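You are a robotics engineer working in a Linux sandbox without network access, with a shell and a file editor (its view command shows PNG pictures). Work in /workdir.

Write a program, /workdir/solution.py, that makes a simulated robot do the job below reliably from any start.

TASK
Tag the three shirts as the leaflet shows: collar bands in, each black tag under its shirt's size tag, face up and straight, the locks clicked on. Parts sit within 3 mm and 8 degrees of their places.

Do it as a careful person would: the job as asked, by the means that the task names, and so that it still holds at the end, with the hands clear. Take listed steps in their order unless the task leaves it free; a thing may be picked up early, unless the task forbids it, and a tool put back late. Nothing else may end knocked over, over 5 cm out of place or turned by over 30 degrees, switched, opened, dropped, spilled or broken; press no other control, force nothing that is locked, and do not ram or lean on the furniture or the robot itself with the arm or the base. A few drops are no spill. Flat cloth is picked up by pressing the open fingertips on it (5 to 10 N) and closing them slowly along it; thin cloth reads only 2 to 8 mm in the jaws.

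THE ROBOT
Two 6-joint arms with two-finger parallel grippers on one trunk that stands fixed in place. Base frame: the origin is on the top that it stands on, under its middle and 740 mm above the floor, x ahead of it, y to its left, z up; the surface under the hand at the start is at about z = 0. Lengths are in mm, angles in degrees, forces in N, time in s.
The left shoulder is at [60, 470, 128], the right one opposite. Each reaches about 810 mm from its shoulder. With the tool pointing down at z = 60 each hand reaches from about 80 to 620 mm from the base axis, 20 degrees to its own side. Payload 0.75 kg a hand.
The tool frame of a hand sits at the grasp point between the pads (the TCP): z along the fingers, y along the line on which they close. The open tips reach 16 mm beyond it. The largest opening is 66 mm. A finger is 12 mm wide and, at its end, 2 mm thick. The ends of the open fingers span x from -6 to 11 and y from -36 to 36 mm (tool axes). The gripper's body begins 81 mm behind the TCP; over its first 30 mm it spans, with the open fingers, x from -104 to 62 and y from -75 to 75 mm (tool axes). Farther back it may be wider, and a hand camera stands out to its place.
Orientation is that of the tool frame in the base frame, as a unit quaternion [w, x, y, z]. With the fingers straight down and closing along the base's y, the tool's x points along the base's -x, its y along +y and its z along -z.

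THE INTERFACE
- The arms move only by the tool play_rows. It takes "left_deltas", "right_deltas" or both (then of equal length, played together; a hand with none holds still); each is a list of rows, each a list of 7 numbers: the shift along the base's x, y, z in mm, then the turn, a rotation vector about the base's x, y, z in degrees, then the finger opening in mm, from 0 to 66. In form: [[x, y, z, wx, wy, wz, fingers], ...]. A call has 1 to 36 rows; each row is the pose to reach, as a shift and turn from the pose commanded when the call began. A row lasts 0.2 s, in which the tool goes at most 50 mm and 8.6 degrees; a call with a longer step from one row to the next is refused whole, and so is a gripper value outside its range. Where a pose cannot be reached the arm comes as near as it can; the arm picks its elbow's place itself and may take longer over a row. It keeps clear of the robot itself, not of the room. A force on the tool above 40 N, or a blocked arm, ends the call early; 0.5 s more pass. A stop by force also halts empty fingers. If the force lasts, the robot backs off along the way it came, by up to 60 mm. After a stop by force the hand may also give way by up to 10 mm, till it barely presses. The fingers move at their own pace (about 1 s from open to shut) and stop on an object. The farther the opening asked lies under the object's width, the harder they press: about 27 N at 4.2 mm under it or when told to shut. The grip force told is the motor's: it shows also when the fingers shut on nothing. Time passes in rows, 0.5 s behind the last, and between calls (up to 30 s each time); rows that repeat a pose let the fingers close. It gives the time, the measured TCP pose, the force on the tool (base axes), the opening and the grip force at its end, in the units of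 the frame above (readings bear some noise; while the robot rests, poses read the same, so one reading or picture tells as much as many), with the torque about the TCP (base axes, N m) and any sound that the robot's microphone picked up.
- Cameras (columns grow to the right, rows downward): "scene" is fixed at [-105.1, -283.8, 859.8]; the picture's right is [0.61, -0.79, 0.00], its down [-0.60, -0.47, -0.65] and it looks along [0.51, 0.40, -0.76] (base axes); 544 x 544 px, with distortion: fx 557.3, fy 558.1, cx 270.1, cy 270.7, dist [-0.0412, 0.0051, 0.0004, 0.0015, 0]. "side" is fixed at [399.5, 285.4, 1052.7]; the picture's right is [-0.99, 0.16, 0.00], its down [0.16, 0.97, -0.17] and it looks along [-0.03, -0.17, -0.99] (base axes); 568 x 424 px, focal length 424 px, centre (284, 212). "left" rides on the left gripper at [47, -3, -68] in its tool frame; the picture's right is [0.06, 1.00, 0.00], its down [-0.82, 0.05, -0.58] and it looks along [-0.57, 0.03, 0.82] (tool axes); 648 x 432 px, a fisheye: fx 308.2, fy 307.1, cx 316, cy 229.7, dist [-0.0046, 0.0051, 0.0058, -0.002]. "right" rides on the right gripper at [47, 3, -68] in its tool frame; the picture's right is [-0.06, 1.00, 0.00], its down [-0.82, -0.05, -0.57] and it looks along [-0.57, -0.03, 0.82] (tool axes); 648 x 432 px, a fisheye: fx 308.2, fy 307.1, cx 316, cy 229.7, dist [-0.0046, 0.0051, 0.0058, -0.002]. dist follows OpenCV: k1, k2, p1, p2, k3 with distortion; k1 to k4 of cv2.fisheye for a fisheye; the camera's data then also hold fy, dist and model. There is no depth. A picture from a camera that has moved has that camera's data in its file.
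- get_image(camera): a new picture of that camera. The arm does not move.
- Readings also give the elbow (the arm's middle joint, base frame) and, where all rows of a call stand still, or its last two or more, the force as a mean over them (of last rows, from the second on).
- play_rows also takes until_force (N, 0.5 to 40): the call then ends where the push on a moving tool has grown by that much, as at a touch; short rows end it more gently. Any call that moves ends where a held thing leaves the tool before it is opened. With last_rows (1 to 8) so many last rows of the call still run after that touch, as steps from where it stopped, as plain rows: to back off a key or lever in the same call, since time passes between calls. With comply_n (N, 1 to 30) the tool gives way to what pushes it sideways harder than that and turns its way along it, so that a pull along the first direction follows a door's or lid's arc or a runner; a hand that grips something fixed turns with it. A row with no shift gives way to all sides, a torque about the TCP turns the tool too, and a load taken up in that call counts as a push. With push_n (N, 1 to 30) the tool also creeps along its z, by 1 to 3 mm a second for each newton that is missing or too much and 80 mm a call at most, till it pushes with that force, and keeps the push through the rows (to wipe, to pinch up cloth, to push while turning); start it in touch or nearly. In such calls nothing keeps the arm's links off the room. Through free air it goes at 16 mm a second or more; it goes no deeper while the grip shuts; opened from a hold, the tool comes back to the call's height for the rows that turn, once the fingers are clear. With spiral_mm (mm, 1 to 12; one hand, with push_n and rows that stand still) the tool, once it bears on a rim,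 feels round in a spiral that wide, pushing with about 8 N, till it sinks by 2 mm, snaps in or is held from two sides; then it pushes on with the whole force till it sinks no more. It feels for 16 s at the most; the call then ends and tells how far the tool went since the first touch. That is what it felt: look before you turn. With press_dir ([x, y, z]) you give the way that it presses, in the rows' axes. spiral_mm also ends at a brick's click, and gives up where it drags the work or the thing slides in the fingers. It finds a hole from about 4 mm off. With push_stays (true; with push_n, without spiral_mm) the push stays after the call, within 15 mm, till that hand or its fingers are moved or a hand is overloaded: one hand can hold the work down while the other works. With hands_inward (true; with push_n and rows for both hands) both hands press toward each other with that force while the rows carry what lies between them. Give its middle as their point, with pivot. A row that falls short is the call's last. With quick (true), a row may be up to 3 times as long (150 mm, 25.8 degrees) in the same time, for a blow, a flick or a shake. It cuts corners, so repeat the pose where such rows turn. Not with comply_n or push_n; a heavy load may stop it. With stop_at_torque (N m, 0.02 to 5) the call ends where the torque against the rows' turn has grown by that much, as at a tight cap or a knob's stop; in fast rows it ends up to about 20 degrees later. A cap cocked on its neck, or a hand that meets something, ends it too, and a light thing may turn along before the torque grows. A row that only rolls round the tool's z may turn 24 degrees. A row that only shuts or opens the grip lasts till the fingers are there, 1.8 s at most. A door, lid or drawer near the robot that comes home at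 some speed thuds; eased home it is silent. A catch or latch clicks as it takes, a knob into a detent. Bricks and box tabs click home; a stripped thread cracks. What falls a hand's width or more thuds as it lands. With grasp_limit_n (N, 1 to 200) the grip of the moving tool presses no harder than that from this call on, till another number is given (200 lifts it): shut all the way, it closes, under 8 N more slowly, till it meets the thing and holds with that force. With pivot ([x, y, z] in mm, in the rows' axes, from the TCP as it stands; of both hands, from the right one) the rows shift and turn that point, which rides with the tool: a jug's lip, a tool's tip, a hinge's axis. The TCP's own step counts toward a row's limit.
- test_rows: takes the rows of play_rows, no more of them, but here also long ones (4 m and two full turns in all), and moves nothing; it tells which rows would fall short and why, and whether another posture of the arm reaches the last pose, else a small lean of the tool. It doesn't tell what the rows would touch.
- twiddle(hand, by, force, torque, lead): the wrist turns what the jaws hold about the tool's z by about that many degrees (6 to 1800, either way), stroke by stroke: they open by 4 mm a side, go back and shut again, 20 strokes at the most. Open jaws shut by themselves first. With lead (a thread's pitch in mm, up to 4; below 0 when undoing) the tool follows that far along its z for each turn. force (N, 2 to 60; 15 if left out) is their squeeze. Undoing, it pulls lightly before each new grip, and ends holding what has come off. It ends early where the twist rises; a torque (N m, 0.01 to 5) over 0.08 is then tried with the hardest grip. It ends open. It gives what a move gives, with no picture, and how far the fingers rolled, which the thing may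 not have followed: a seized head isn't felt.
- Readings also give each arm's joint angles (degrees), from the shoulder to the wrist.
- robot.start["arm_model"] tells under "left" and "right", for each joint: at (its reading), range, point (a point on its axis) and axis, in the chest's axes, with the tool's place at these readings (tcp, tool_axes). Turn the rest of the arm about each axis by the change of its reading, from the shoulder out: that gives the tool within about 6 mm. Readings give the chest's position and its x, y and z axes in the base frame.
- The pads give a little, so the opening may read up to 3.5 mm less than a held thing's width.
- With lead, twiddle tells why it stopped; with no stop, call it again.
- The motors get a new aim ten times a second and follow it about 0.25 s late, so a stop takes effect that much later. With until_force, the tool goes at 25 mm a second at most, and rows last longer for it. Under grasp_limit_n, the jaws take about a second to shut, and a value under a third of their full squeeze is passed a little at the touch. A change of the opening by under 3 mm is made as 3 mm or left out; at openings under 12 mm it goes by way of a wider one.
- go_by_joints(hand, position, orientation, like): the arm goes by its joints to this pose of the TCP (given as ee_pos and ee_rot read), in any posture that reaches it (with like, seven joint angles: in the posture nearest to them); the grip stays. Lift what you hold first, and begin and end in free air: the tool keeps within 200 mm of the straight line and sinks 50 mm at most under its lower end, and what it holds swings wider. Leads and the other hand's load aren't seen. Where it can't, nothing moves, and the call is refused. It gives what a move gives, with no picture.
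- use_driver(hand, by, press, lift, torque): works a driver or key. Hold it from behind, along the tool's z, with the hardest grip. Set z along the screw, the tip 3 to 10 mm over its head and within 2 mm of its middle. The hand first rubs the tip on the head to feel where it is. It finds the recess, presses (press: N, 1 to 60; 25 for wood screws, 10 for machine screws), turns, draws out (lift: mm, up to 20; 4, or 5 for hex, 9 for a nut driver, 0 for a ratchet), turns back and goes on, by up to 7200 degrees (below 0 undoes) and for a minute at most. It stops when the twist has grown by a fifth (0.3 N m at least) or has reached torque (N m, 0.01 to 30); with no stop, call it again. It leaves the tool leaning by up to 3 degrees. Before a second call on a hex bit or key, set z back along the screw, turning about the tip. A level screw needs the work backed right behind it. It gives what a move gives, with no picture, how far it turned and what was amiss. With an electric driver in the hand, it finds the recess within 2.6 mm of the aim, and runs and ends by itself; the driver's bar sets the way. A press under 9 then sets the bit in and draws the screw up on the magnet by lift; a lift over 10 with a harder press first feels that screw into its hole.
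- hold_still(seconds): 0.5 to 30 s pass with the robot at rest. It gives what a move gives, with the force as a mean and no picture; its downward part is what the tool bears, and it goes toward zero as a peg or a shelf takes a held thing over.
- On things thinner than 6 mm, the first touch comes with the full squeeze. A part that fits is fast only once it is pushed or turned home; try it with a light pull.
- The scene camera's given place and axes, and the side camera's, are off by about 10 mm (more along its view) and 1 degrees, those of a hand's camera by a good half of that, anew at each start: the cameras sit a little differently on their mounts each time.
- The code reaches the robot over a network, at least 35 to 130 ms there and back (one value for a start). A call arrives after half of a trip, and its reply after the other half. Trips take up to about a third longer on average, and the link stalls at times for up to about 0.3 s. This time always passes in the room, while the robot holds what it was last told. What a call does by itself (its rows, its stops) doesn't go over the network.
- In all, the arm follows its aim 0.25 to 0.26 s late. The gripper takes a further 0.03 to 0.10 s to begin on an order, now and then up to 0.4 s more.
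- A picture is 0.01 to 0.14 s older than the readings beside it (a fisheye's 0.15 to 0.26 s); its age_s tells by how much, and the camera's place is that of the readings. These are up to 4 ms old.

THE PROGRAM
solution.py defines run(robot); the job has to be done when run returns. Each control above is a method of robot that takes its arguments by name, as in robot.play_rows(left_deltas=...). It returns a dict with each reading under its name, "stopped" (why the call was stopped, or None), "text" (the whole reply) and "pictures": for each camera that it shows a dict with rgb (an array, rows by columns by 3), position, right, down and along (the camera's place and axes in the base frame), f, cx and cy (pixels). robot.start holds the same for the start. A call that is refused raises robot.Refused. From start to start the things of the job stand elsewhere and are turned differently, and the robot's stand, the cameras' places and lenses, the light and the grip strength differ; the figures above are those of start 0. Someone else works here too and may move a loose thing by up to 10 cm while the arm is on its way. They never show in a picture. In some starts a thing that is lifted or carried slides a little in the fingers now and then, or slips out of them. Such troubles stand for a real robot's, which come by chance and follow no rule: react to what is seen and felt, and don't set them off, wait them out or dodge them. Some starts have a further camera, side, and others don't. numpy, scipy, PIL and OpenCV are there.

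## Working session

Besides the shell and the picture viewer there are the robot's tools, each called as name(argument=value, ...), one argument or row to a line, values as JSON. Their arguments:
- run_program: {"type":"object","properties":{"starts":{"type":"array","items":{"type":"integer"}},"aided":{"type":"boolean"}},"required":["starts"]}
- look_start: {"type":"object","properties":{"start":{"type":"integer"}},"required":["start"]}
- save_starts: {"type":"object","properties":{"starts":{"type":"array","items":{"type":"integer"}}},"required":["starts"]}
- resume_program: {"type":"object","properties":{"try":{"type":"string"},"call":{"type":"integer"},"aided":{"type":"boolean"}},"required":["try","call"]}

Start 0 reads:
time_s: 0.0
left_ee_pos: [374.0, 187.8, 215.8]
left_ee_rot: [-0.004, -0.001, 1.0, 0.004]
left_contact_force: [0.6, -1.0, -0.1]
left_torque: [0.07, 0.02, -0.02]
left_finger_gap: 66.0
left_grip_force: 0.0
left_joint angles: [42.0, 12.9, 0.0, 75.6, -0.1, 92.3, 42.0]
left_elbow: [153.0, 387.0, 407.2]
right_ee_pos: [320.1, -152.8, 253.0]
right_ee_rot: [-0.003, -0.001, 1.0, -0.004]
right_contact_force: [0.2, -0.5, -0.5]
right_torque: [-0.01, 0.01, 0.02]
right_finger_gap: 66.0
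right_grip_force: 0.1
right_joint angles: [50.6, 10.9, 0.0, 71.2, 0.1, 98.5, 50.5]
right_elbow: [133.0, -381.0, 411.0]
chest position: [-0.2, -0.1, 128.1]
chest axes: [[1.0, 0.0004, 0.0], [-0.0004, 1.0, 0.0], [0.0, 0.0, 1.0]]
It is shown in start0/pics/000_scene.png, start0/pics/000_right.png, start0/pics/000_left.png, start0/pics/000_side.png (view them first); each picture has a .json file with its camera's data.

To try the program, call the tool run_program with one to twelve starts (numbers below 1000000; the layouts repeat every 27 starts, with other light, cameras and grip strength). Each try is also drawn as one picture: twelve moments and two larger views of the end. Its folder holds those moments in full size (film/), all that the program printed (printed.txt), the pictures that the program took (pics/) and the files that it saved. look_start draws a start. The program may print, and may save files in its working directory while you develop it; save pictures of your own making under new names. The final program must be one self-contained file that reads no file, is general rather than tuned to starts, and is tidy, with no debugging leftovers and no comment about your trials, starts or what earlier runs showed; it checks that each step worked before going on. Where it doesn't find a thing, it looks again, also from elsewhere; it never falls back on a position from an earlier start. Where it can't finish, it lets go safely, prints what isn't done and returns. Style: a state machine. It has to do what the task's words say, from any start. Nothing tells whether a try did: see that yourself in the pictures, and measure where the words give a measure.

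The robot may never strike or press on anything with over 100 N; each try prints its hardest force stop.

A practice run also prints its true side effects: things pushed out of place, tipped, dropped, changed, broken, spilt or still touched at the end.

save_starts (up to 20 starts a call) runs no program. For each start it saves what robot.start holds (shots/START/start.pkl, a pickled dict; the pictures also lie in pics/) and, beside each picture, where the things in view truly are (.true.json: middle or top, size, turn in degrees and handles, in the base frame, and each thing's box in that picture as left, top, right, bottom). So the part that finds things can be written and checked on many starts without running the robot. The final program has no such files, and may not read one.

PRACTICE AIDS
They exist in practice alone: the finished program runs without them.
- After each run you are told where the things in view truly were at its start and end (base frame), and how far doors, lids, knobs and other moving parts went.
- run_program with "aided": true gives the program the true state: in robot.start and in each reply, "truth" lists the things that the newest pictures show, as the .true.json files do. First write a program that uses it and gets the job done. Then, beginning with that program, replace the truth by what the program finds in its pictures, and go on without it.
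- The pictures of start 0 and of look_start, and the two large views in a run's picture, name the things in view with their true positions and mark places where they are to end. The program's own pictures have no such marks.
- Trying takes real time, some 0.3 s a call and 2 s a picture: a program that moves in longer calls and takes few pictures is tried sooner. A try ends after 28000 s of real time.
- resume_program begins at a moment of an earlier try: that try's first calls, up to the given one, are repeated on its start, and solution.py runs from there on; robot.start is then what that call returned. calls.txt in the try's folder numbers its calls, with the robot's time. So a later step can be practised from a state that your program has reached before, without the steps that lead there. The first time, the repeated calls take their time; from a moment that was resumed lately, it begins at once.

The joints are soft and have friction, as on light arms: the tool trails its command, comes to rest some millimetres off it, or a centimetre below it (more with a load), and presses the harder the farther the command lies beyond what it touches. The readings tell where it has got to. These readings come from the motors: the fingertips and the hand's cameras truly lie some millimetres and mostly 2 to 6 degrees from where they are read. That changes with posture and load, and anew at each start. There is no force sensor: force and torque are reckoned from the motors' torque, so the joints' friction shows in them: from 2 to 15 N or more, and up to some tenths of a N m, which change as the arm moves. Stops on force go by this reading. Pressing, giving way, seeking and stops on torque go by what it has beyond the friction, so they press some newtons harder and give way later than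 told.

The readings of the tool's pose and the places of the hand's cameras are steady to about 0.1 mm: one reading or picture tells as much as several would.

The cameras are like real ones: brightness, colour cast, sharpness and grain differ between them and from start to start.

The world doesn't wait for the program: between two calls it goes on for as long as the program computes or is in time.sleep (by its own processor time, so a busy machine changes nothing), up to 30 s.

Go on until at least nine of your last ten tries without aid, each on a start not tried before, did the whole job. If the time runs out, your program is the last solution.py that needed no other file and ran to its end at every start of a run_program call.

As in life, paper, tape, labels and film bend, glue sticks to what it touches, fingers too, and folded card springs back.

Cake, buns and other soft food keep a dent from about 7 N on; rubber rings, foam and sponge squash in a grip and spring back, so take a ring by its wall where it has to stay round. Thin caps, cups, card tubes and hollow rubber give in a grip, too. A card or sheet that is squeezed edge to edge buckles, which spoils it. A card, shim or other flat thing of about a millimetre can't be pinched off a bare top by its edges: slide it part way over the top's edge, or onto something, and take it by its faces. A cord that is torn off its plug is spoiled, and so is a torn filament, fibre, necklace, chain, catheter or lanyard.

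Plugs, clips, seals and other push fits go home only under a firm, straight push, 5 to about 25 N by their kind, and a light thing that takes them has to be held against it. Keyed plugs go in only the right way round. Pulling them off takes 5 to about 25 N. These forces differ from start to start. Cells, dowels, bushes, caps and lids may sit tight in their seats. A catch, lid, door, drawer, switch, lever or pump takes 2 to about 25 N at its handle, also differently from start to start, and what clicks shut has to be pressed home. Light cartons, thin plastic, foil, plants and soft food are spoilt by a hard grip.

```bash
cd /workdir; ls -laR . | head -50; cat start0/pics/*.json; nproc; free -g; python3 -V; pip list 2>/dev/null
```

```text
.:
total 16
drwxr-xr-x  4 agent agent 4096 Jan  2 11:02 .
drwxr-xr-x 22 root  root  4096 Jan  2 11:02 ..
drwxr-xr-x  2 agent agent 4096 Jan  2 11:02 pics
drwxr-xr-x  3 agent agent 4096 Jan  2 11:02 start0

./pics:
total 8
drwxr-xr-x 2 agent agent 4096 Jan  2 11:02 .
drwxr-xr-x 4 agent agent 4096 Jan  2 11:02 ..

./start0:
total 12
drwxr-xr-x 3 agent agent 4096 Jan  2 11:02 .
drwxr-xr-x 4 agent agent 4096 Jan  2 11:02 ..
drwxr-xr-x 2 agent agent 4096 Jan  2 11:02 pics

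./start0/pics:
total 1552
drwxr-xr-x 2 agent agent   4096 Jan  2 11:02 .
drwxr-xr-x 3 agent agent   4096 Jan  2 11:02 ..
-rw-r--r-- 1 agent agent    269 Jan  1  1970 000_left.json
-rw-r--r-- 1 agent agent 369591 Jan  1  1970 000_left.png
-rw-r--r-- 1 agent agent    274 Jan  1  1970 000_right.json
-rw-r--r-- 1 agent agent 406546 Jan  1  1970 000_right.png
-rw-r--r-- 1 agent agent    275 Jan  1  1970 000_scene.json
-rw-r--r-- 1 agent agent 437721 Jan  1  1970 000_scene.png
-rw-r--r-- 1 agent agent    196 Jan  1  1970 000_side.json
-rw-r--r-- 1 agent agent 343326 Jan  1  1970 000_side.png
{"position": [326.1, 183.6, 285.2], "right": [-0.0603, 0.9981, 0.0107], "down": [0.8205, 0.0434, 0.57], "along": [0.5684, 0.0432, -0.8216], "f": 308.2, "cx": 316.0, "cy": 229.7, "fy": 307.1, "dist": [-0.0046, 0.0051, 0.0058, -0.002], "model": "fisheye", "age_s": 0.187}{"position": [273.8, -149.1, 321.7], "right": [0.0583, 0.9983, -0.0069], "down": [0.8201, -0.0439, 0.5706], "along": [0.5693, -0.0389, -0.8212], "f": 308.2, "cx": 316.0, "cy": 229.7, "fy": 307.1, "dist": [-0.0046, 0.0051, 0.0058, -0.002], "model": "fisheye", "age_s": 0.161}{"position": [-105.1, -283.8, 859.8], "right": [0.6119, -0.7909, 0.0], "down": [-0.6012, -0.4651, -0.6498], "along": [0.5139, 0.3976, -0.7601], "f": 557.3, "cx": 270.1, "cy": 270.7, "fy": 558.1, "dist": [-0.0412, 0.0051, 0.0004, 0.0015, 0], "model": "radial", "age_s": 0.035}{"position": [399.5, 285.4, 1052.7], "right": [-0.9869, 0.1612, 0.0], "down": [0.1588, 0.9725, -0.1704], "along": [-0.0275, -0.1682, -0.9854], "f": 423.5, "cx": 284.0, "cy": 212.0, "age_s": 0.032}2
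               total        used        free      shared  buff/cache   available
Mem:               3           0           3           0           0           3
Swap:              0           0           0
Python 3.13.15
```

View /workdir/start0/pics/000_scene.png

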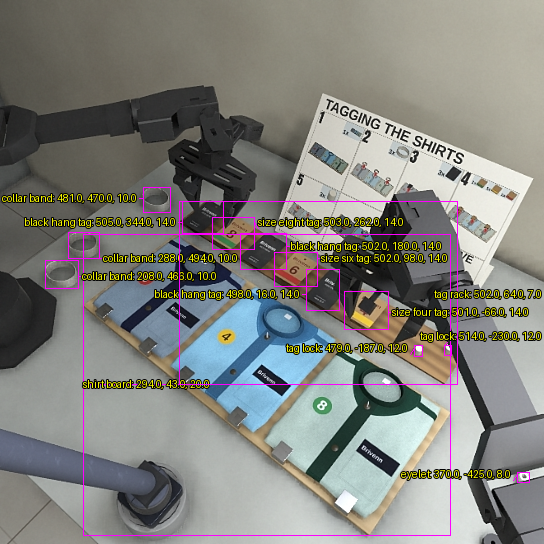

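View /workdir/start0/pics/000_right.png

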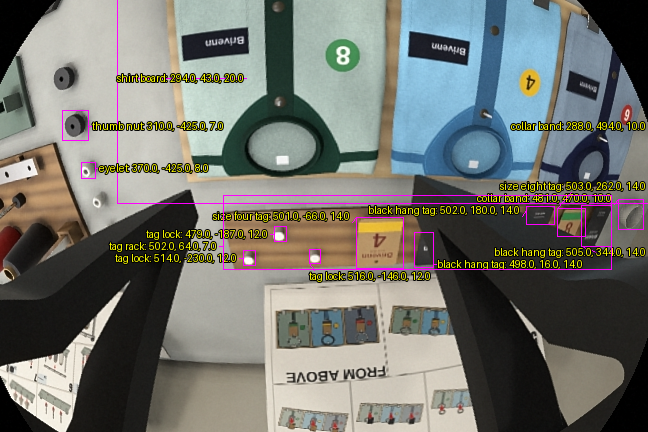

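View /workdir/start0/pics/000_left.png

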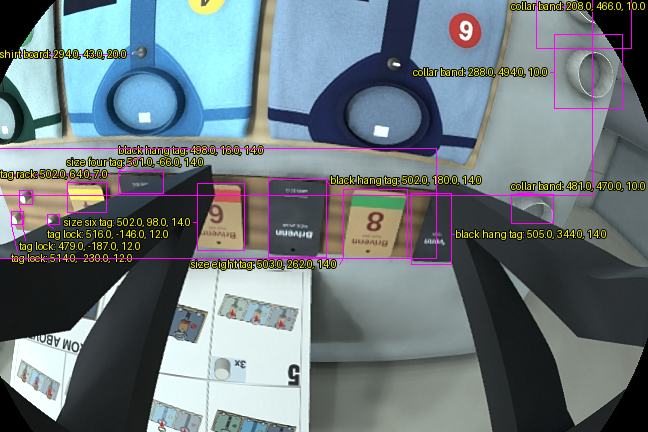

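View /workdir/start0/pics/000_side.png

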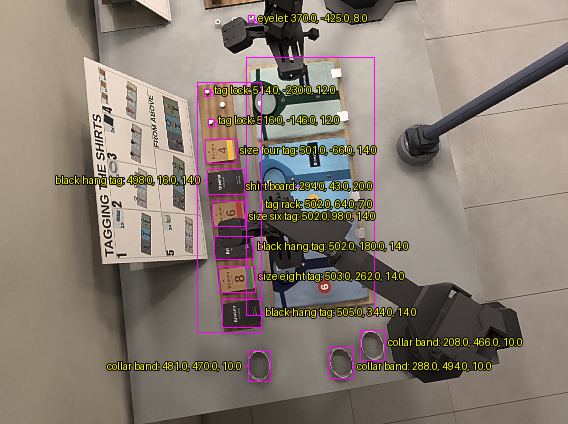

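save_starts(
  starts=[0,1,2,3,4,5,6,7,8,9,10,11,12,13,14,15,16,17,18,19],
)

```text
shots/0: start.pkl, pics/000_scene.true.json, pics/000_right.true.json, pics/000_left.true.json, pics/000_side.true.json
shots/1: start.pkl, pics/000_scene.true.json, pics/000_right.true.json, pics/000_left.true.json, pics/000_side.true.json
shots/2: start.pkl, pics/000_scene.true.json, pics/000_right.true.json, pics/000_left.true.json, pics/000_side.true.json
shots/3: start.pkl, pics/000_scene.true.json, pics/000_right.true.json, pics/000_left.true.json, pics/000_side.true.json
shots/4: start.pkl, pics/000_scene.true.json, pics/000_right.true.json, pics/000_left.true.json, pics/000_side.true.json
shots/5: start.pkl, pics/000_scene.true.json, pics/000_right.true.json, pics/000_left.true.json, pics/000_side.true.json
shots/6: start.pkl, pics/000_scene.true.json, pics/000_right.true.json, pics/000_left.true.json, pics/000_side.true.json
shots/7: start.pkl, pics/000_scene.true.json, pics/000_right.true.json, pics/000_left.true.json, pics/000_side.true.json
shots/8: start.pkl, pics/000_scene.true.json, pics/000_right.true.json, pics/000_left.true.json, pics/000_side.true.json
shots/9: start.pkl, pics/000_scene.true.json, pics/000_right.true.json, pics/000_left.true.json, pics/000_side.true.json
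shots/10: start.pkl, pics/000_scene.true.json, pics/000_right.true.json, pics/000_left.true.json, pics/000_side.true.json
shots/11: start.pkl, pics/000_scene.true.json, pics/000_right.true.json, pics/000_left.true.json, pics/000_side.true.json
shots/12: start.pkl, pics/000_scene.true.json, pics/000_right.true.json, pics/000_left.true.json, pics/000_side.true.json
shots/13: start.pkl, pics/000_scene.true.json, pics/000_right.true.json, pics/000_left.true.json, pics/000_side.true.json
shots/14: start.pkl, pics/000_scene.true.json, pics/000_right.true.json, pics/000_left.true.json, pics/000_side.true.json
shots/15: start.pkl, pics/000_scene.true.json, pics/000_right.true.json, pics/000_left.true.json, pics/000_side.true.json
shots/16: start.pkl, pics/000_scene.true.json, pics/000_right.true.json, pics/000_left.true.json, pics/000_side.true.json
shots/17: start.pkl, pics/000_scene.true.json, pics/000_right.true.json, pics/000_left.true.json, pics/000_side.true.json
shots/18: start.pkl, pics/000_scene.true.json, pics/000_right.true.json, pics/000_left.true.json, pics/000_side.true.json
shots/19: start.pkl, pics/000_scene.true.json, pics/000_right.true.json, pics/000_left.true.json, pics/000_side.true.json
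```

```bash
cd /workdir; ls -R shots | head -40; python3 -c "
import numpy, scipy, cv2, PIL; print(numpy.__version__, scipy.__version__, cv2.__version__, PIL.__version__)"; python3 -c "import matplotlib; print(matplotlib.__version__)"
```

```text
shots:
0
1
10
11
12
13
14
15
16
17
18
19
2
3
4
5
6
7
8
9

shots/0:
pics
start.pkl

shots/0/pics:
000_left.json
000_left.png
000_left.true.json
000_right.json
000_right.png
000_right.true.json
000_scene.json
000_scene.png
000_scene.true.json
000_side.json
000_side.png
000_side.true.json

2.3.5 1.16.1 4.12.0 12.3.0Traceback (most recent call last):
  File "<string>", line 1, in <module>
    import matplotlib; print(matplotlib.__version__)
    ^^^^^^^^^^^^^^^^^
ModuleNotFoundError: No module named 'matplotlib'
```

```bash
cd /workdir; cat shots/0/pics/000_scene.true.json; echo; cat shots/0/pics/000_side.true.json | head -c 1500; echo; python3 -c "
import pickle
s=pickle.load(open('shots/0/start.pkl','rb'))
for k,v in s.items():
    if k=='pictures':
        for c,p in v.items(): print(c,{a:(b if a!='rgb' else b.shape) for a,b in p.items()})
    else: print(k,':',v)
"
```

```text
{"time_s": 0.0, "things": [{"name": "shirt board", "centre": [294.0, 43.0, 20.0], "size": [650.0, 250.0, 39.0], "yaw": -92.0, "tilt": 0, "foot_top_z": [0.0, 39.0], "box": [83, 234, 450, 535]}, {"name": "collar band", "centre": [208.0, 466.0, 10.0], "size": [67.0, 52.0, 20.0], "yaw": -82.0, "tilt": 0, "foot_top_z": [0.0, 20.0], "box": [45, 260, 78, 288]}, {"name": "black hang tag", "centre": [505.0, 344.0, 14.0], "size": [55.0, 90.0, 1.0], "yaw": -91.0, "tilt": 0, "foot_top_z": [14.0, 15.0], "box": [182, 201, 223, 233]}, {"name": "size six tag", "centre": [502.0, 98.0, 14.0], "size": [55.0, 78.0, 1.0], "yaw": -91.0, "tilt": 0, "foot_top_z": [14.0, 15.0],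 "box": [274, 252, 317, 286]}, {"name": "collar band", "centre": [288.0, 494.0, 10.0], "size": [67.0, 52.0, 20.0], "yaw": -81.0, "tilt": 0, "foot_top_z": [0.0, 20.0], "box": [68, 232, 99, 258]}, {"name": "black hang tag", "centre": [502.0, 180.0, 14.0], "size": [55.0, 90.0, 1.0], "yaw": -91.0, "tilt": 0, "foot_top_z": [14.0, 15.0], "box": [240, 233, 286, 269]}, {"name": "size four tag", "centre": [501.0, -66.0, 14.0], "size": [55.0, 74.0, 1.0], "yaw": -91.0, "tilt": 0, "foot_top_z": [14.0, 15.0], "box": [344, 291, 388, 329]}, {"name": "collar band", "centre": [481.0, 470.0, 10.0], "size": [67.0, 52.0, 20.0], "yaw": -94.0, "tilt": 0, "foot_top_z": [0.0, 20.0], "box": [143, 187, 170, 212]}, {"name": "black hang tag", "centre": [498.0, 16.0, 14.0], "size": [55.0, 90.0, 1.0], "yaw": -91.0, "tilt": 0, "foot_top_z": [14.0, 15.0], "box": [306, 269, 339, 310]}, {"name": "size eight tag", "centre": [503.0, 262.0, 14.0], "size": [55.0, 82.0, 1.0], "yaw": -91.0, "tilt": 0, "foot_top_z": [14.0, 15.0], "box": [212, 217, 254, 249]}, {"name": "tag lock", "centre": [516.0, -146.0, 12.0], "size": [13.0, 13.0, 14.0], "yaw": 89.0, "tilt": 0, "foot_top_z": [5.0, 19.0]}, {"name": "tag lock", "centre": [479.0, -187.0, 12.0], "size": [13.0, 13.0, 14.0], "yaw": 89.0, "tilt": 0, "foot_top_z": [5.0, 19.0], "box": [414, 345, 422, 356]}, {"name": "tag lock", "centre": [514.0, -230.0, 12.0], "size": [13.0, 13.0, 14.0], "yaw": 89.0, "tilt": 0, "foot_top_z": [5.0, 19.0], "box": [444, 345, 451, 355]}, {"name": "tag rack", "centre": [502.0, 64.0, 7.0], "size": [640.0, 90.0, 14.0], "yaw": -91.0, "tilt": 0, "foot_top_z": [0.0, 14.0], "box": [179, 201, 457, 384]}, {"name": "thumb nut", "centre": [310.0, -425.0, 7.0], "size": [27.0, 27.0, 14.0], "yaw": 90.0, "tilt": 0, "foot_top_z": [0.0, 14.0]}, {"name": "eyelet",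 "centre": [370.0, -425.0, 8.0], "size": [16.0, 16.0, 15.0], "yaw": 90.0, "tilt": 0, "foot_top_z": [0.0, 15.0], "box": [517, 472, 529, 482]}]}
{"time_s": 0.0, "things": [{"name": "shirt board", "centre": [294.0, 43.0, 20.0], "size": [650.0, 250.0, 39.0], "yaw": -92.0, "tilt": 0, "foot_top_z": [0.0, 39.0], "box": [246, 57, 374, 315]}, {"name": "collar band", "centre": [208.0, 466.0, 10.0], "size": [67.0, 52.0, 20.0], "yaw": -82.0, "tilt": 0, "foot_top_z": [0.0, 20.0], "box": [360, 330, 384, 360]}, {"name": "black hang tag", "centre": [505.0, 344.0, 14.0], "size": [55.0, 90.0, 1.0], "yaw": -91.0, "tilt": 0, "foot_top_z": [14.0, 15.0], "box": [222, 299, 261, 327]}, {"name": "size six tag", "centre": [502.0, 98.0, 14.0], "size": [55.0, 78.0, 1.0], "yaw": -91.0, "tilt": 0, "foot_top_z": [14.0, 15.0], "box": [212, 201, 245, 226]}, {"name": "collar band", "centre": [288.0, 494.0, 10.0], "size": [67.0, 52.0, 20.0], "yaw": -81.0, "tilt": 0, "foot_top_z": [0.0, 20.0], "box": [329, 347, 353, 378]}, {"name": "black hang tag", "centre": [502.0, 180.0, 14.0], "size": [55.0, 90.0, 1.0], "yaw": -91.0, "tilt": 0, "foot_top_z": [14.0, 15.0], "box": [214, 236, 253, 259]}, {"name": "size four tag", "centre": [501.0, -66.0, 14.0], "size": [55.0, 74.0, 1.0], "yaw": -91.0, "tilt": 0, "foot_top_z": [14.0, 15.0], "box": [205, 139, 236, 163]}, {"name": "collar band", "centre": [481.0, 470.0, 10.0], "size": [67.0, 52.0, 20.0], "yaw": -94.0, "tilt": 0, "foot_top_z": [0.0, 20.0], "box": [248, 350, 270, 381]}, {"name": "black hang tag", "centre": [498.0, 16.0, 14.0], "size": [55.0, 90.0, 1.0], "yaw": -91.0, "tilt": 0, "foot_top_z": [14.0, 15.0],
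stopped : None
text : time_s: 0.0
left_ee_pos: [374.0, 187.8, 215.8]
left_ee_rot: [-0.004, -0.001, 1.0, 0.004]
left_contact_force: [0.6, -1.0, -0.1]
left_torque: [0.07, 0.02, -0.02]
left_finger_gap: 66.0
left_grip_force: 0.0
left_joint angles: [42.0, 12.9, 0.0, 75.6, -0.1, 92.3, 42.0]
left_elbow: [153.0, 387.0, 407.2]
right_ee_pos: [320.1, -152.8, 253.0]
right_ee_rot: [-0.003, -0.001, 1.0, -0.004]
right_contact_force: [0.2, -0.5, -0.5]
right_torque: [-0.01, 0.01, 0.02]
right_finger_gap: 66.0
right_grip_force: 0.1
right_joint angles: [50.6, 10.9, 0.0, 71.2, 0.1, 98.5, 50.5]
right_elbow: [133.0, -381.0, 411.0]
chest position: [-0.2, -0.1, 128.1]
chest axes: [[1.0, 0.0004, 0.0], [-0.0004, 1.0, 0.0], [0.0, 0.0, 1.0]]
time_s : 0.0
left_ee_pos : [374.0, 187.8, 215.8]
left_ee_rot : [-0.004, -0.001, 1.0, 0.004]
left_contact_force : [0.6, -1.0, -0.1]
left_torque : [0.07, 0.02, -0.02]
left_finger_gap : 66.0
left_grip_force : 0.0
left_joint angles : [42.0, 12.9, 0.0, 75.6, -0.1, 92.3, 42.0]
left_elbow : [153.0, 387.0, 407.2]
right_ee_pos : [320.1, -152.8, 253.0]
right_ee_rot : [-0.003, -0.001, 1.0, -0.004]
right_contact_force : [0.2, -0.5, -0.5]
right_torque : [-0.01, 0.01, 0.02]
right_finger_gap : 66.0
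right_grip_force : 0.1
right_joint angles : [50.6, 10.9, 0.0, 71.2, 0.1, 98.5, 50.5]
right_elbow : [133.0, -381.0, 411.0]
chest position : [-0.2, -0.1, 128.1]
chest axes : [[1.0, 0.0004, 0.0], [-0.0004, 1.0, 0.0], [0.0, 0.0, 1.0]]
scene {'position': array([-105.1, -283.8,  859.8]), 'right': array([ 0.6119, -0.7909,  0.    ]), 'down': array([-0.6012, -0.4651, -0.6498]), 'along': array([ 0.5139,  0.3976, -0.7601]), 'f': 557.3, 'cx': 270.1, 'cy': 270.7, 'fy': 558.1, 'dist': array([-0.0412,  0.0051,  0.0004,  0.0015,  0.    ]), 'model': 'radial', 'age_s': 0.035, 'rgb': (544, 544, 3)}
right {'position': array([ 273.8, -149.1,  321.7]), 'right': array([ 0.0583,  0.9983, -0.0069]), 'down': array([ 0.8201, -0.0439,  0.5706]), 'along': array([ 0.5693, -0.0389, -0.8212]), 'f': 308.2, 'cx': 316.0, 'cy': 229.7, 'fy': 307.1, 'dist': array([-0.0046,  0.0051,  0.0058, -0.002 ]), 'model': 'fisheye', 'age_s': 0.161, 'rgb': (432, 648, 3)}
left {'position': array([326.1, 183.6, 285.2]), 'right': array([-0.0603,  0.9981,  0.0107]), 'down': array([0.8205, 0.0434, 0.57  ]), 'along': array([ 0.5684,  0.0432, -0.8216]), 'f': 308.2, 'cx': 316.0, 'cy': 229.7, 'fy': 307.1, 'dist': array([-0.0046,  0.0051,  0.0058, -0.002 ]), 'model': 'fisheye', 'age_s': 0.187, 'rgb': (432, 648, 3)}
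side {'position': array([ 399.5,  285.4, 1052.7]), 'right': array([-0.9869,  0.1612,  0.    ]), 'down': array([ 0.1588,  0.9725, -0.1704]), 'along': array([-0.0275, -0.1682, -0.9854]), 'f': 423.5, 'cx': 284.0, 'cy': 212.0, 'age_s': 0.032, 'rgb': (424, 568, 3)}
arm_model : {'left': {'at': [41.98, 12.87, 0.0, 75.56, -0.06, 92.31, 41.97], 'range': [[-175.0, 175.0], [-104.0, 70.0], [0.0, 0.0], [2.0, 178.0], [-175.0, 175.0], [-105.0, 126.0], [-175.0, 175.0]], 'point': [[60.0, 470.0, -48.0], [60.0, 470.0, 0.0], [60.0, 470.0, 0.0], [152.8, 386.5, 279.2], [301.4, 252.8, 284.7], [375.8, 185.9, 287.5], [374.8, 186.9, 182.8]], 'axis': [[0.0, 0.0, -1.0], [0.6688, 0.7434, 0.0], [0.0, 0.0, 0.0], [0.6688, 0.7434, 0.0], [-0.7431, 0.6686, -0.0275], [0.6688, 0.7434, 0.0011], [0.0088, -0.0094, 0.9999]], 'slides': [False, False, False, False, False, False, False], 'tcp': [374.1, 187.8, 87.8], 'tool_axes': [[-1.0, -0.0007, 0.008], [-0.0006, 1.0, 0.0094], [-0.008, 0.0094, -0.9999]]}, 'right': {'at': [50.6, 10.87, 0.0, 71.2, 0.08, 98.54, 50.47], 'range': [[-175.0, 175.0], [-104.0, 70.0], [0.0, 0.0], [2.0, 178.0], [-175.0, 175.0], [-105.0, 126.0], [-175.0, 175.0]], 'point': [[60.0, -470.0, -48.0], [60.0, -470.0, 0.0], [60.0, -470.0, 0.0], [133.0, -381.1, 283.4], [258.8, -228.0, 311.0], [321.6, -151.5, 324.8], [320.8, -152.2, 220.1]], 'axis': [[0.0, 0.0, 1.0], [-0.7727, 0.6347, 0.0], [0.0, 0.0, 0.0], [-0.7727, 0.6347, 0.0], [0.6286, 0.7653, 0.138], [-0.7729, 0.6346, 0.0014], [-0.0078, -0.0073, -0.9999]], 'slides': [False, False, False, False, False, False, False], 'tcp': [320.1, -152.9, 125.1], 'tool_axes': [[-1.0, -0.0018, 0.0071], [-0.0018, 1.0, -0.0072], [-0.007, -0.0073, -0.9999]]}}
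```

save_starts(
  starts=[20,21,22,23,24,25,26,27,28,29,30,31,32,33,34,35,36,37,38,39],
)

```text
shots/20: start.pkl, pics/000_scene.true.json, pics/000_right.true.json, pics/000_left.true.json, pics/000_side.true.json
shots/21: start.pkl, pics/000_scene.true.json, pics/000_right.true.json, pics/000_left.true.json, pics/000_side.true.json
shots/22: start.pkl, pics/000_scene.true.json, pics/000_right.true.json, pics/000_left.true.json, pics/000_side.true.json
shots/23: start.pkl, pics/000_scene.true.json, pics/000_right.true.json, pics/000_left.true.json, pics/000_side.true.json
shots/24: start.pkl, pics/000_scene.true.json, pics/000_right.true.json, pics/000_left.true.json, pics/000_side.true.json
shots/25: start.pkl, pics/000_scene.true.json, pics/000_right.true.json, pics/000_left.true.json, pics/000_side.true.json
shots/26: start.pkl, pics/000_scene.true.json, pics/000_right.true.json, pics/000_left.true.json, pics/000_side.true.json
shots/27: start.pkl, pics/000_scene.true.json, pics/000_right.true.json, pics/000_left.true.json, pics/000_side.true.json
shots/28: start.pkl, pics/000_scene.true.json, pics/000_right.true.json, pics/000_left.true.json, pics/000_side.true.json
shots/29: start.pkl, pics/000_scene.true.json, pics/000_right.true.json, pics/000_left.true.json, pics/000_side.true.json
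shots/30: start.pkl, pics/000_scene.true.json, pics/000_right.true.json, pics/000_left.true.json, pics/000_side.true.json
shots/31: start.pkl, pics/000_scene.true.json, pics/000_right.true.json, pics/000_left.true.json, pics/000_side.true.json
shots/32: start.pkl, pics/000_scene.true.json, pics/000_right.true.json, pics/000_left.true.json, pics/000_side.true.json
shots/33: start.pkl, pics/000_scene.true.json, pics/000_right.true.json, pics/000_left.true.json, pics/000_side.true.json
shots/34: start.pkl, pics/000_scene.true.json, pics/000_right.true.json, pics/000_left.true.json, pics/000_side.true.json
shots/35: start.pkl, pics/000_scene.true.json, pics/000_right.true.json, pics/000_left.true.json, pics/000_side.true.json
shots/36: start.pkl, pics/000_scene.true.json, pics/000_right.true.json, pics/000_left.true.json, pics/000_side.true.json
shots/37: start.pkl, pics/000_scene.true.json, pics/000_right.true.json, pics/000_left.true.json, pics/000_side.true.json
shots/38: start.pkl, pics/000_scene.true.json, pics/000_right.true.json, pics/000_left.true.json, pics/000_side.true.json
shots/39: start.pkl, pics/000_scene.true.json, pics/000_right.true.json, pics/000_left.true.json, pics/000_side.true.json
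```

```bash
cd /workdir; mkdir -p v; cat > mont.py <<'E'
import sys, cv2, numpy as np
def montage(files, cols, out, scale=1.0, labels=None):
    ims=[]
    for i,f in enumerate(files):
        im=cv2.imread(f) if isinstance(f,str) else f
        if im is None: im=np.zeros((100,100,3),np.uint8)
        if scale!=1: im=cv2.resize(im,None,fx=scale,fy=scale,interpolation=cv2.INTER_CUBIC if scale>1 else cv2.INTER_AREA)
        im=im.copy()
        if labels: cv2.putText(im,str(labels[i]),(4,18),0,0.6,(0,0,255),2)
        ims.append(im)
    h=max(i.shape[0] for i in ims); w=max(i.shape[1] for i in ims)
    rows=(len(ims)+cols-1)//cols
    M=np.zeros((rows*h,cols*w,3),np.uint8)
    for k,i in enumerate(ims):
        M[k//cols*h:k//cols*h+i.shape[0],k%cols*w:k%cols*w+i.shape[1]]=i
    cv2.imwrite(out,M)
E
python3 -c "
from mont import *
montage([f'shots/{i}/pics/000_scene.png' for i in range(0,9)],3,'v/a.png',1,list(range(9)))
montage([f'shots/{i}/pics/000_scene.png' for i in range(9,18)],3,'v/b.png',1,list(range(9,18)))
montage([f'shots/{i}/pics/000_scene.png' for i in range(18,27)],3,'v/c.png',1,list(range(18,27)))
"; for i in $(seq 0 39); do echo -n "$i:$(ls shots/$i/pics/*.png | wc -l) "; done
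```

```text
0:4 1:4 2:4 3:4 4:4 5:4 6:4 7:4 8:4 9:4 10:4 11:4 12:4 13:4 14:4 15:4 16:4 17:4 18:4 19:4 20:4 21:4 22:4 23:4 24:4 25:4 26:4 27:4 28:4 29:4 30:4 31:4 32:4 33:4 34:4 35:4 36:4 37:4 38:4 39:4 
```

View /workdir/v/a.png

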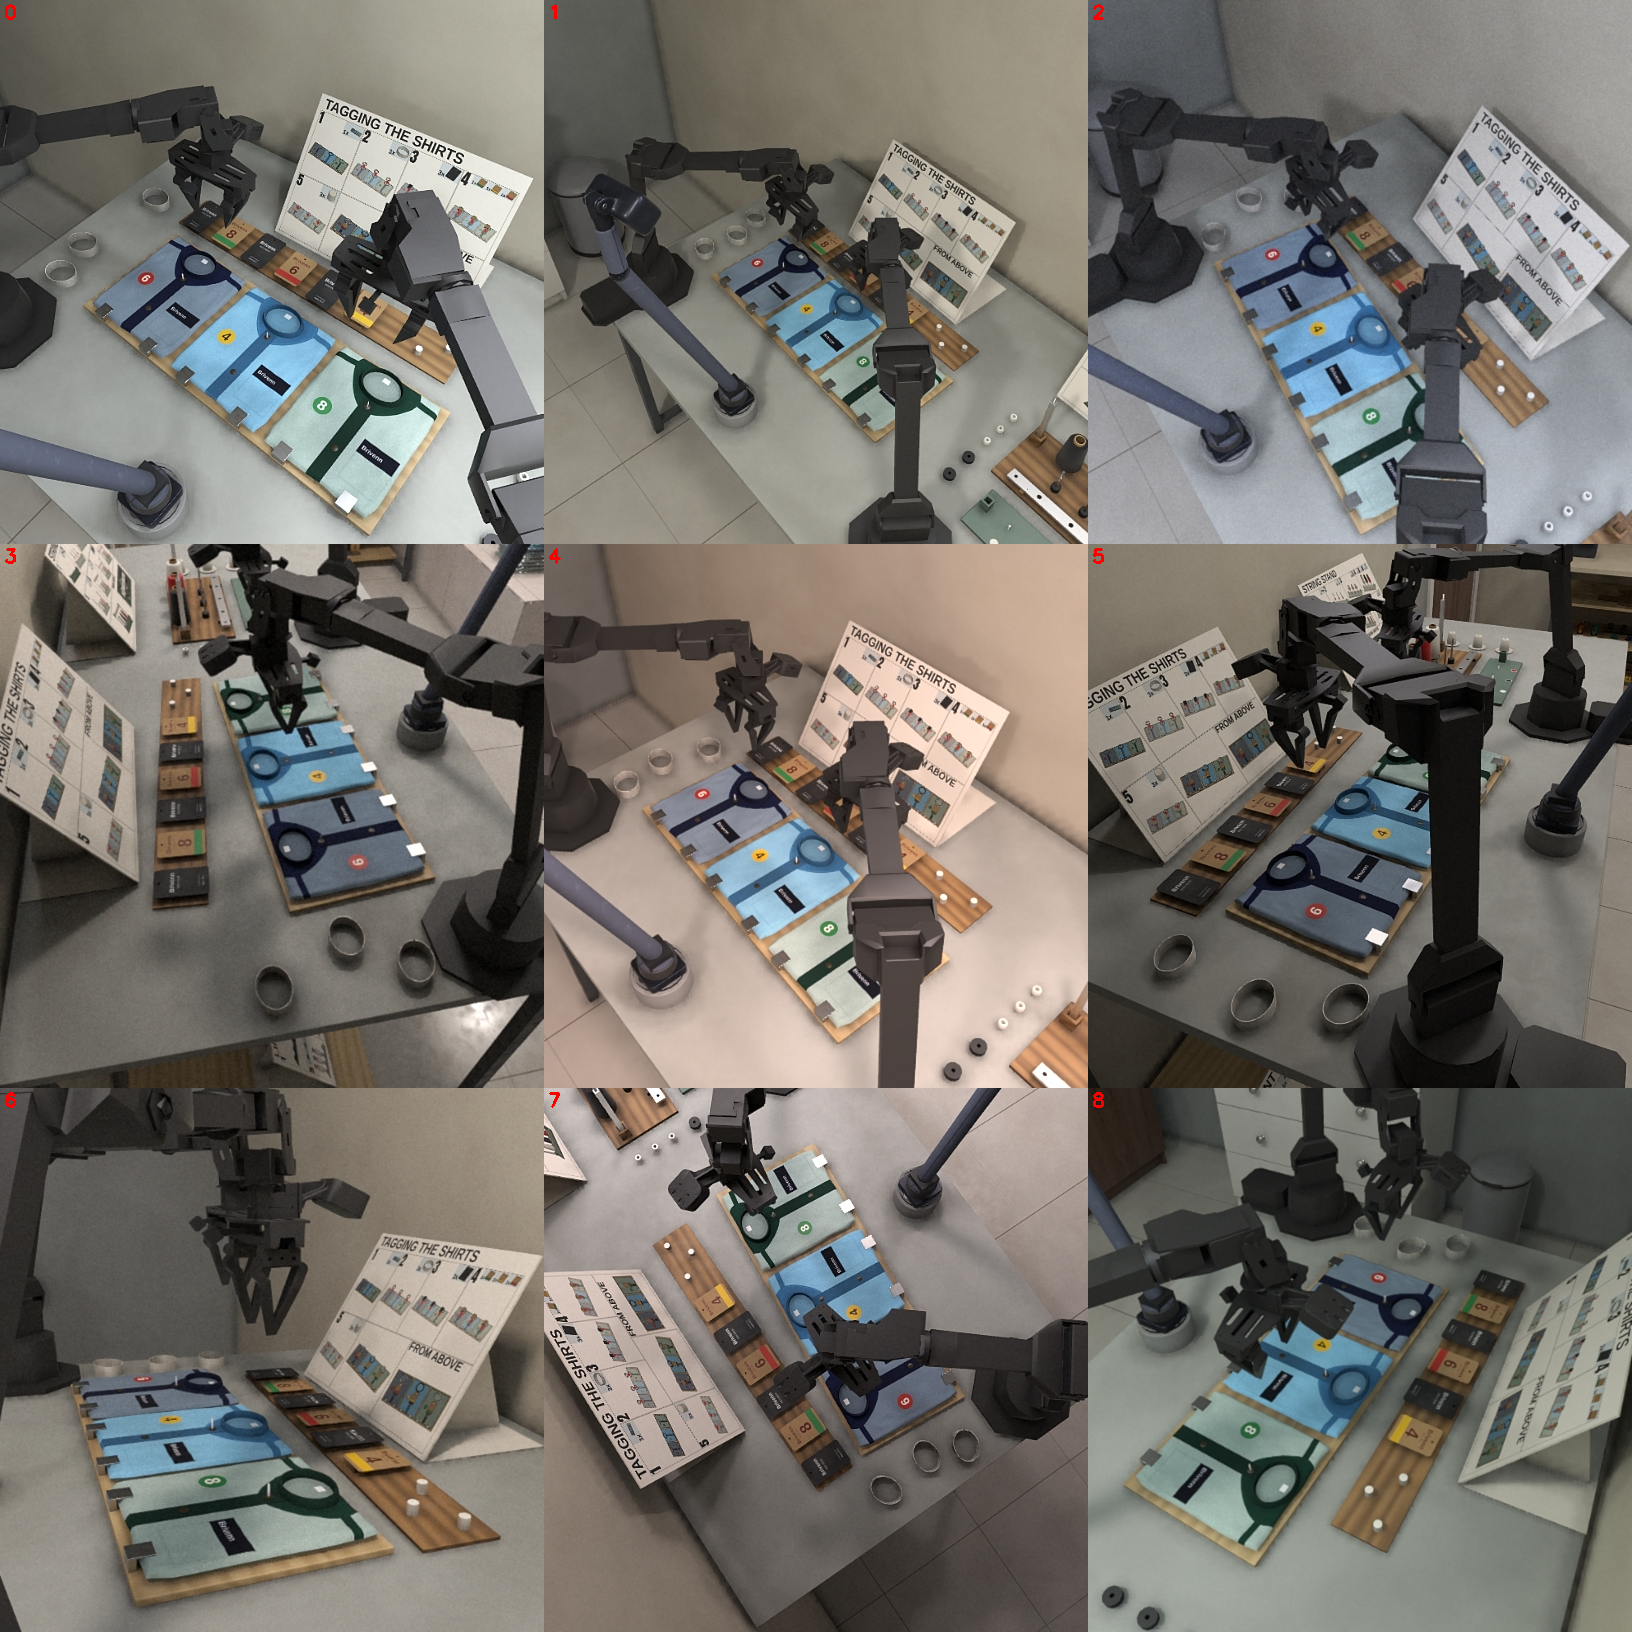

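```bash
cd /workdir; cat > tr.py <<'E'
import json,glob,pickle
def truth(i):
    T={}
    for f in glob.glob(f'shots/{i}/pics/*.true.json'):
        for t in json.load(open(f))['things']:
            T[(t['name'],tuple(t['centre']))]=t
    return list(T.values())
def start(i): return pickle.load(open(f'shots/{i}/start.pkl','rb'))
E
python3 -c "
from tr import *
for i in range(40):
    T=truth(i); s=start(i)
    def g(n): return ' '.join('%d,%d/%d'%(t['centre'][0],t['centre'][1],t['yaw']) for t in sorted(T,key=lambda t:-t['centre'][1]) if n in t['name'])
    print(i,'B',g('shirt board'),'R',g('tag rack'),'bands',g('collar'),'locks',g('lock'), '|', ''.join(t['name'].split()[1][0] for t in sorted(T,key=lambda t:-t['centre'][1]) if t['name'].endswith('tag')), list(s['pictures']))
print(set(t['name'] for i in range(40) for t in truth(i)))
"
```

```text
0 B 294,43/-92 R 502,64/-91 bands 288,494/-81 481,470/-94 208,466/-82 locks 516,-146/89 479,-187/89 514,-230/89 | hehshf ['scene', 'right', 'left', 'side']
1 B 310,56/-90 R 502,70/-90 bands 415,487/-85 231,477/-110 331,462/-88 locks 520,-140/90 484,-182/90 520,-224/90 | hehshf ['scene', 'right', 'left', 'side']
2 B 260,54/-95 R 484,62/-89 bands 318,504/-78 199,450/-114 408,442/-85 locks 506,-147/91 470,-190/91 507,-231/91 | hehshf ['scene', 'right', 'left', 'side']
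3 B 260,43/-86 R 504,12/-94 bands 407,500/-88 198,498/-107 286,439/-87 locks 506,-199/86 467,-238/86 500,-283/86 | hehshf ['scene', 'right', 'left', 'side']
4 B 291,43/-93 R 501,56/-90 bands 292,471/-105 197,456/-117 397,432/-113 locks 519,-154/90 483,-196/90 519,-238/90 | hehshf ['scene', 'right', 'left', 'side']
5 B 280,66/-96 R 517,81/-91 bands 306,505/-89 450,482/-74 194,463/-108 locks 533,-129/89 496,-171/89 532,-213/89 | hehshf ['scene', 'right', 'left', 'side']
6 B 287,75/-87 R 502,70/-90 bands 417,487/-103 214,479/-73 317,478/-115 locks 520,-140/90 484,-182/90 520,-224/90 | hehshf ['scene', 'right', 'left', 'side']
7 B 267,82/-95 R 493,84/-89 bands 230,497/-106 417,478/-63 311,468/-94 locks 513,-126/91 477,-169/91 514,-210/91 | hehshf ['scene', 'right', 'left', 'side']
8 B 290,27/-93 R 512,116/-92 bands 401,480/-84 193,462/-105 315,428/-114 locks 523,-94/88 486,-135/88 521,-178/88 | hehshf ['scene', 'right', 'left', 'side']
9 B 265,51/-88 R 492,94/-90 bands 196,497/-90 293,480/-99 374,439/-93 locks 511,-116/90 475,-158/90 511,-200/90 | hehshf ['scene', 'right', 'left', 'side']
10 B 259,51/-86 R 482,74/-89 bands 325,471/-98 466,467/-81 206,444/-105 locks 505,-135/91 469,-178/91 506,-219/91 | hehshf ['scene', 'right', 'left', 'side']
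11 B 290,74/-91 R 497,7/-88 bands 327,496/-94 197,474/-109 450,467/-83 locks 520,-203/92 486,-246/92 523,-287/92 | hehshf ['scene', 'right', 'left', 'side']
12 B 307,53/-89 R 511,189/-89 bands 317,500/-106 399,477/-89 196,461/-67 locks 532,-20/91 497,-63/91 534,-104/91 | hehshf ['scene', 'right', 'left', 'side']
13 B 281,172/-95 R  bands 137,586/-95 225,584/-102 428,578/-55 locks 520,-40/90 484,-82/90 520,-124/90 | hehshf ['scene', 'right', 'left', 'side']
14 B 278,60/-87 R 501,118/-93 bands 396,496/-86 315,495/-94 231,449/-98 locks 509,-92/87 471,-133/87 505,-176/87 | hehshf ['scene', 'right', 'left', 'side']
15 B 272,72/-87 R 500,39/-89 bands 218,500/-73 317,497/-100 446,481/-70 locks 523,-171/91 487,-213/91 524,-255/91 | hehshf ['scene', 'right', 'left', 'side']
16 B 285,71/-86 R 498,83/-90 bands 309,490/-107 515,473/-77 223,466/-89 locks 515,-127/90 479,-169/90 515,-211/90 | hehshf ['scene', 'right', 'left', 'side']
17 B 284,37/-95 R 505,82/-91 bands 329,504/-87 228,486/-81 438,476/-79 locks 518,-128/89 481,-169/89 516,-212/89 | hehshf ['scene', 'right', 'left', 'side']
18 B 264,75/-93 R 502,67/-91 bands 329,504/-93 203,482/-106 499,450/-74 locks 515,-143/89 478,-184/89 513,-227/89 | hehshf ['scene', 'right', 'left', 'side']
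19 B 276,39/-85 R 498,105/-91 bands 447,497/-111 329,471/-90 234,459/-102 locks 513,-105/89 476,-146/89 511,-189/89 | hehshf ['scene', 'right', 'left', 'side']
20 B 258,50/-89 R 504,192/-89 bands 217,488/-59 326,486/-104 404,476/-90 locks 527,-18/91 492,-61/91 529,-102/91 | hehshf ['scene', 'right', 'left', 'side']
21 B 267,41/-83 R 502,70/-90 bands 479,474/-88 229,470/-77 309,450/-86 locks 520,-140/90 484,-182/90 520,-224/90 | hehshf ['scene', 'right', 'left', 'side']
22 B 277,75/-91 R 499,43/-87 bands 329,479/-90 219,474/-84 509,430/-119 locks 530,-165/93 496,-209/93 535,-249/93 | hehshf ['scene', 'right', 'left', 'side']
23 B 273,62/-92 R 494,168/-89 bands 293,482/-86 396,476/-97 201,454/-92 locks 514,-42/91 478,-84/91 515,-126/91 | hehshf ['scene', 'right', 'left', 'side']
24 B 295,24/-92 R 499,61/-92 bands 311,503/-91 406,461/-96 212,451/-61 locks 511,-149/88 474,-190/88 509,-233/88 | hehshf ['scene', 'right', 'left', 'side']
25 B 285,82/-90 R 487,57/-91 bands 313,504/-88 394,468/-108 227,462/-93 locks 500,-154/89 463,-195/89 497,-238/89 | hehshf ['scene', 'right', 'left', 'side']
26 B 288,69/-86 R 502,70/-90 bands 310,494/-114 216,470/-106 504,453/-124 locks 520,-140/90 484,-182/90 520,-224/90 | hehshf ['scene', 'right', 'left', 'side']
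27 B 294,43/-92 R 502,64/-91 bands 288,494/-81 481,470/-94 208,466/-82 locks 516,-146/89 479,-187/89 514,-230/89 | hehshf ['scene', 'right', 'left', 'side']
28 B 310,56/-90 R 502,70/-90 bands 415,487/-85 231,477/-110 331,462/-88 locks 520,-140/90 484,-182/90 520,-224/90 | hehshf ['scene', 'right', 'left', 'side']
29 B 260,54/-95 R 484,62/-89 bands 318,504/-78 199,450/-114 408,442/-85 locks 506,-147/91 470,-190/91 507,-231/91 | hehshf ['scene', 'right', 'left', 'side']
30 B 260,43/-86 R 504,12/-94 bands 407,500/-88 198,498/-107 286,439/-87 locks 506,-199/86 467,-238/86 500,-283/86 | hehshf ['scene', 'right', 'left', 'side']
31 B 291,43/-93 R 501,56/-90 bands 292,471/-105 197,456/-117 397,432/-113 locks 519,-154/90 483,-196/90 519,-238/90 | hehshf ['scene', 'right', 'left', 'side']
32 B 280,66/-96 R 517,81/-91 bands 306,505/-89 450,482/-74 194,463/-108 locks 533,-129/89 496,-171/89 532,-213/89 | hehshf ['scene', 'right', 'left', 'side']
33 B 287,75/-87 R  bands 417,487/-103 214,479/-73 317,478/-115 locks 520,-140/90 484,-182/90 520,-224/90 | hehshf ['scene', 'right', 'left', 'side']
34 B 267,82/-95 R 493,84/-89 bands 230,497/-106 417,478/-63 311,468/-94 locks 513,-126/91 477,-169/91 514,-210/91 | hehshf ['scene', 'right', 'left', 'side']
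35 B 290,27/-93 R 512,116/-92 bands 401,480/-84 193,462/-105 315,428/-114 locks 523,-94/88 486,-135/88 521,-178/88 | hehshf ['scene', 'right', 'left', 'side']
36 B 265,51/-88 R 492,94/-90 bands 196,497/-90 293,480/-99 375,439/-93 locks 511,-116/90 475,-158/90 511,-200/90 | hehshf ['scene', 'right', 'left', 'side']
37 B 259,51/-86 R 482,75/-89 bands 325,471/-98 465,467/-81 205,444/-105 locks 505,-135/91 469,-178/91 506,-219/91 | hehshf ['scene', 'right', 'left', 'side']
38 B 290,74/-91 R 497,6/-88 bands 327,496/-94 197,473/-109 451,467/-83 locks 520,-203/92 485,-246/92 523,-287/92 | hehshf ['scene', 'right', 'left', 'side']
39 B 307,53/-89 R 511,189/-89 bands 317,500/-106 399,477/-89 196,461/-67 locks 532,-20/91 497,-63/91 534,-104/91 | hehshf ['scene', 'right', 'left', 'side']
{'tag lock', 'tagging leaflet', 'guide bar', 'shirt board', 'size eight tag', 'square post', 'size six tag', 'eyelet', 'tag rack', 'red string cone', 'black hang tag', 'white string cone', 'size four tag', 'thumb nut', 'collar band'}
```

```bash
cd /workdir; python3 -c "
from tr import *
for i in range(40):
    for t in truth(i):
        if 'leaflet' in t['name']: print(i,t)
from mont import *
montage([f'shots/{i}/pics/000_{c}.png' for i in (13,3,12) for c in ('scene','left','right','side')],4,'v/a.png',0.75)
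"
```

```text
1 {'name': 'tagging leaflet', 'centre': [666.0, 51.0, 133.0], 'size': [420.0, 193.0, 265.0], 'yaw': -92.0, 'tilt': 0, 'foot_top_z': [0.0, 265.0], 'box': [68, 262, 377, 486]}
4 {'name': 'tagging leaflet', 'centre': [665.0, 112.0, 133.0], 'size': [420.0, 193.0, 265.0], 'yaw': -89.0, 'tilt': 0, 'foot_top_z': [0.0, 265.0], 'box': [66, 270, 463, 519]}
5 {'name': 'tagging leaflet', 'centre': [688.0, 109.0, 133.0], 'size': [420.0, 193.0, 265.0], 'yaw': -92.0, 'tilt': 0, 'foot_top_z': [0.0, 265.0], 'box': [74, 270, 440, 509]}
6 {'name': 'tagging leaflet', 'centre': [662.0, 149.0, 133.0], 'size': [420.0, 193.0, 265.0], 'yaw': -89.0, 'tilt': 0, 'foot_top_z': [0.0, 265.0], 'box': [70, 228, 463, 487]}
8 {'name': 'tagging leaflet', 'centre': [689.0, 152.0, 133.0], 'size': [420.0, 193.0, 265.0], 'yaw': -89.0, 'tilt': 0, 'foot_top_z': [0.0, 265.0], 'box': [64, 275, 435, 506]}
10 {'name': 'tagging leaflet', 'centre': [682.0, 136.0, 133.0], 'size': [420.0, 193.0, 265.0], 'yaw': -88.0, 'tilt': 0, 'foot_top_z': [0.0, 265.0], 'box': [62, 257, 486, 505]}
12 {'name': 'tagging leaflet', 'centre': [678.0, 45.0, 133.0], 'size': [420.0, 193.0, 265.0], 'yaw': -89.0, 'tilt': 0, 'foot_top_z': [0.0, 265.0], 'box': [60, 258, 331, 479]}
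14 {'name': 'tagging leaflet', 'centre': [683.0, 95.0, 133.0], 'size': [420.0, 193.0, 265.0], 'yaw': -89.0, 'tilt': 0, 'foot_top_z': [0.0, 265.0], 'box': [49, 257, 389, 525]}
16 {'name': 'tagging leaflet', 'centre': [663.0, 91.0, 133.0], 'size': [420.0, 193.0, 265.0], 'yaw': -90.0, 'tilt': 0, 'foot_top_z': [0.0, 265.0], 'box': [60, 254, 389, 469]}
18 {'name': 'tagging leaflet', 'centre': [684.0, 65.0, 133.0], 'size': [420.0, 193.0, 265.0], 'yaw': -87.0, 'tilt': 0, 'foot_top_z': [0.0, 265.0], 'box': [49, 266, 353, 510]}
19 {'name': 'tagging leaflet', 'centre': [677.0, 115.0, 133.0], 'size': [420.0, 193.0, 265.0], 'yaw': -95.0, 'tilt': 0, 'foot_top_z': [0.0, 265.0], 'box': [71, 246, 446, 502]}
20 {'name': 'tagging leaflet', 'centre': [678.0, 89.0, 133.0], 'size': [420.0, 193.0, 265.0], 'yaw': -90.0, 'tilt': 0, 'foot_top_z': [0.0, 265.0], 'box': [-5, 227, 301, 476]}
21 {'name': 'tagging leaflet', 'centre': [673.0, -14.0, 133.0], 'size': [420.0, 193.0, 265.0], 'yaw': -88.0, 'tilt': 0, 'foot_top_z': [0.0, 265.0], 'box': [63, 255, 339, 484]}
23 {'name': 'tagging leaflet', 'centre': [681.0, 77.0, 133.0], 'size': [420.0, 193.0, 265.0], 'yaw': -86.0, 'tilt': 0, 'foot_top_z': [0.0, 265.0], 'box': [93, 274, 375, 472]}
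24 {'name': 'tagging leaflet', 'centre': [676.0, 87.0, 133.0], 'size': [420.0, 193.0, 265.0], 'yaw': -92.0, 'tilt': 0, 'foot_top_z': [0.0, 265.0], 'box': [57, 266, 440, 512]}
25 {'name': 'tagging leaflet', 'centre': [669.0, 51.0, 133.0], 'size': [420.0, 193.0, 265.0], 'yaw': -89.0, 'tilt': 0, 'foot_top_z': [0.0, 265.0], 'box': [17, 244, 350, 504]}
26 {'name': 'tagging leaflet', 'centre': [674.0, 146.0, 133.0], 'size': [420.0, 193.0, 265.0], 'yaw': -87.0, 'tilt': 0, 'foot_top_z': [0.0, 265.0], 'box': [110, 272, 458, 471]}
27 {'name': 'tagging leaflet', 'centre': [666.0, -9.0, 133.0], 'size': [420.0, 193.0, 265.0], 'yaw': -90.0, 'tilt': 0, 'foot_top_z': [0.0, 265.0], 'box': [26, 262, 307, 500]}
31 {'name': 'tagging leaflet', 'centre': [665.0, 112.0, 133.0], 'size': [420.0, 193.0, 265.0], 'yaw': -89.0, 'tilt': 0, 'foot_top_z': [0.0, 265.0], 'box': [100, 288, 523, 508]}
34 {'name': 'tagging leaflet', 'centre': [687.0, 7.0, 133.0], 'size': [420.0, 193.0, 265.0], 'yaw': -90.0, 'tilt': 0, 'foot_top_z': [0.0, 265.0], 'box': [83, 257, 341, 459]}
35 {'name': 'tagging leaflet', 'centre': [689.0, 152.0, 133.0], 'size': [420.0, 193.0, 265.0], 'yaw': -89.0, 'tilt': 0, 'foot_top_z': [0.0, 265.0], 'box': [61, 265, 449, 505]}
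36 {'name': 'tagging leaflet', 'centre': [674.0, 40.0, 133.0], 'size': [420.0, 193.0, 265.0], 'yaw': -92.0, 'tilt': 0, 'foot_top_z': [0.0, 265.0], 'box': [83, 255, 352, 477]}
37 {'name': 'tagging leaflet', 'centre': [682.0, 136.0, 133.0], 'size': [420.0, 193.0, 265.0], 'yaw': -88.0, 'tilt': 0, 'foot_top_z': [0.0, 265.0], 'box': [48, 261, 458, 508]}
39 {'name': 'tagging leaflet', 'centre': [678.0, 45.0, 133.0], 'size': [420.0, 193.0, 265.0], 'yaw': -89.0, 'tilt': 0, 'foot_top_z': [0.0, 265.0], 'box': [86, 280, 379, 489]}
```

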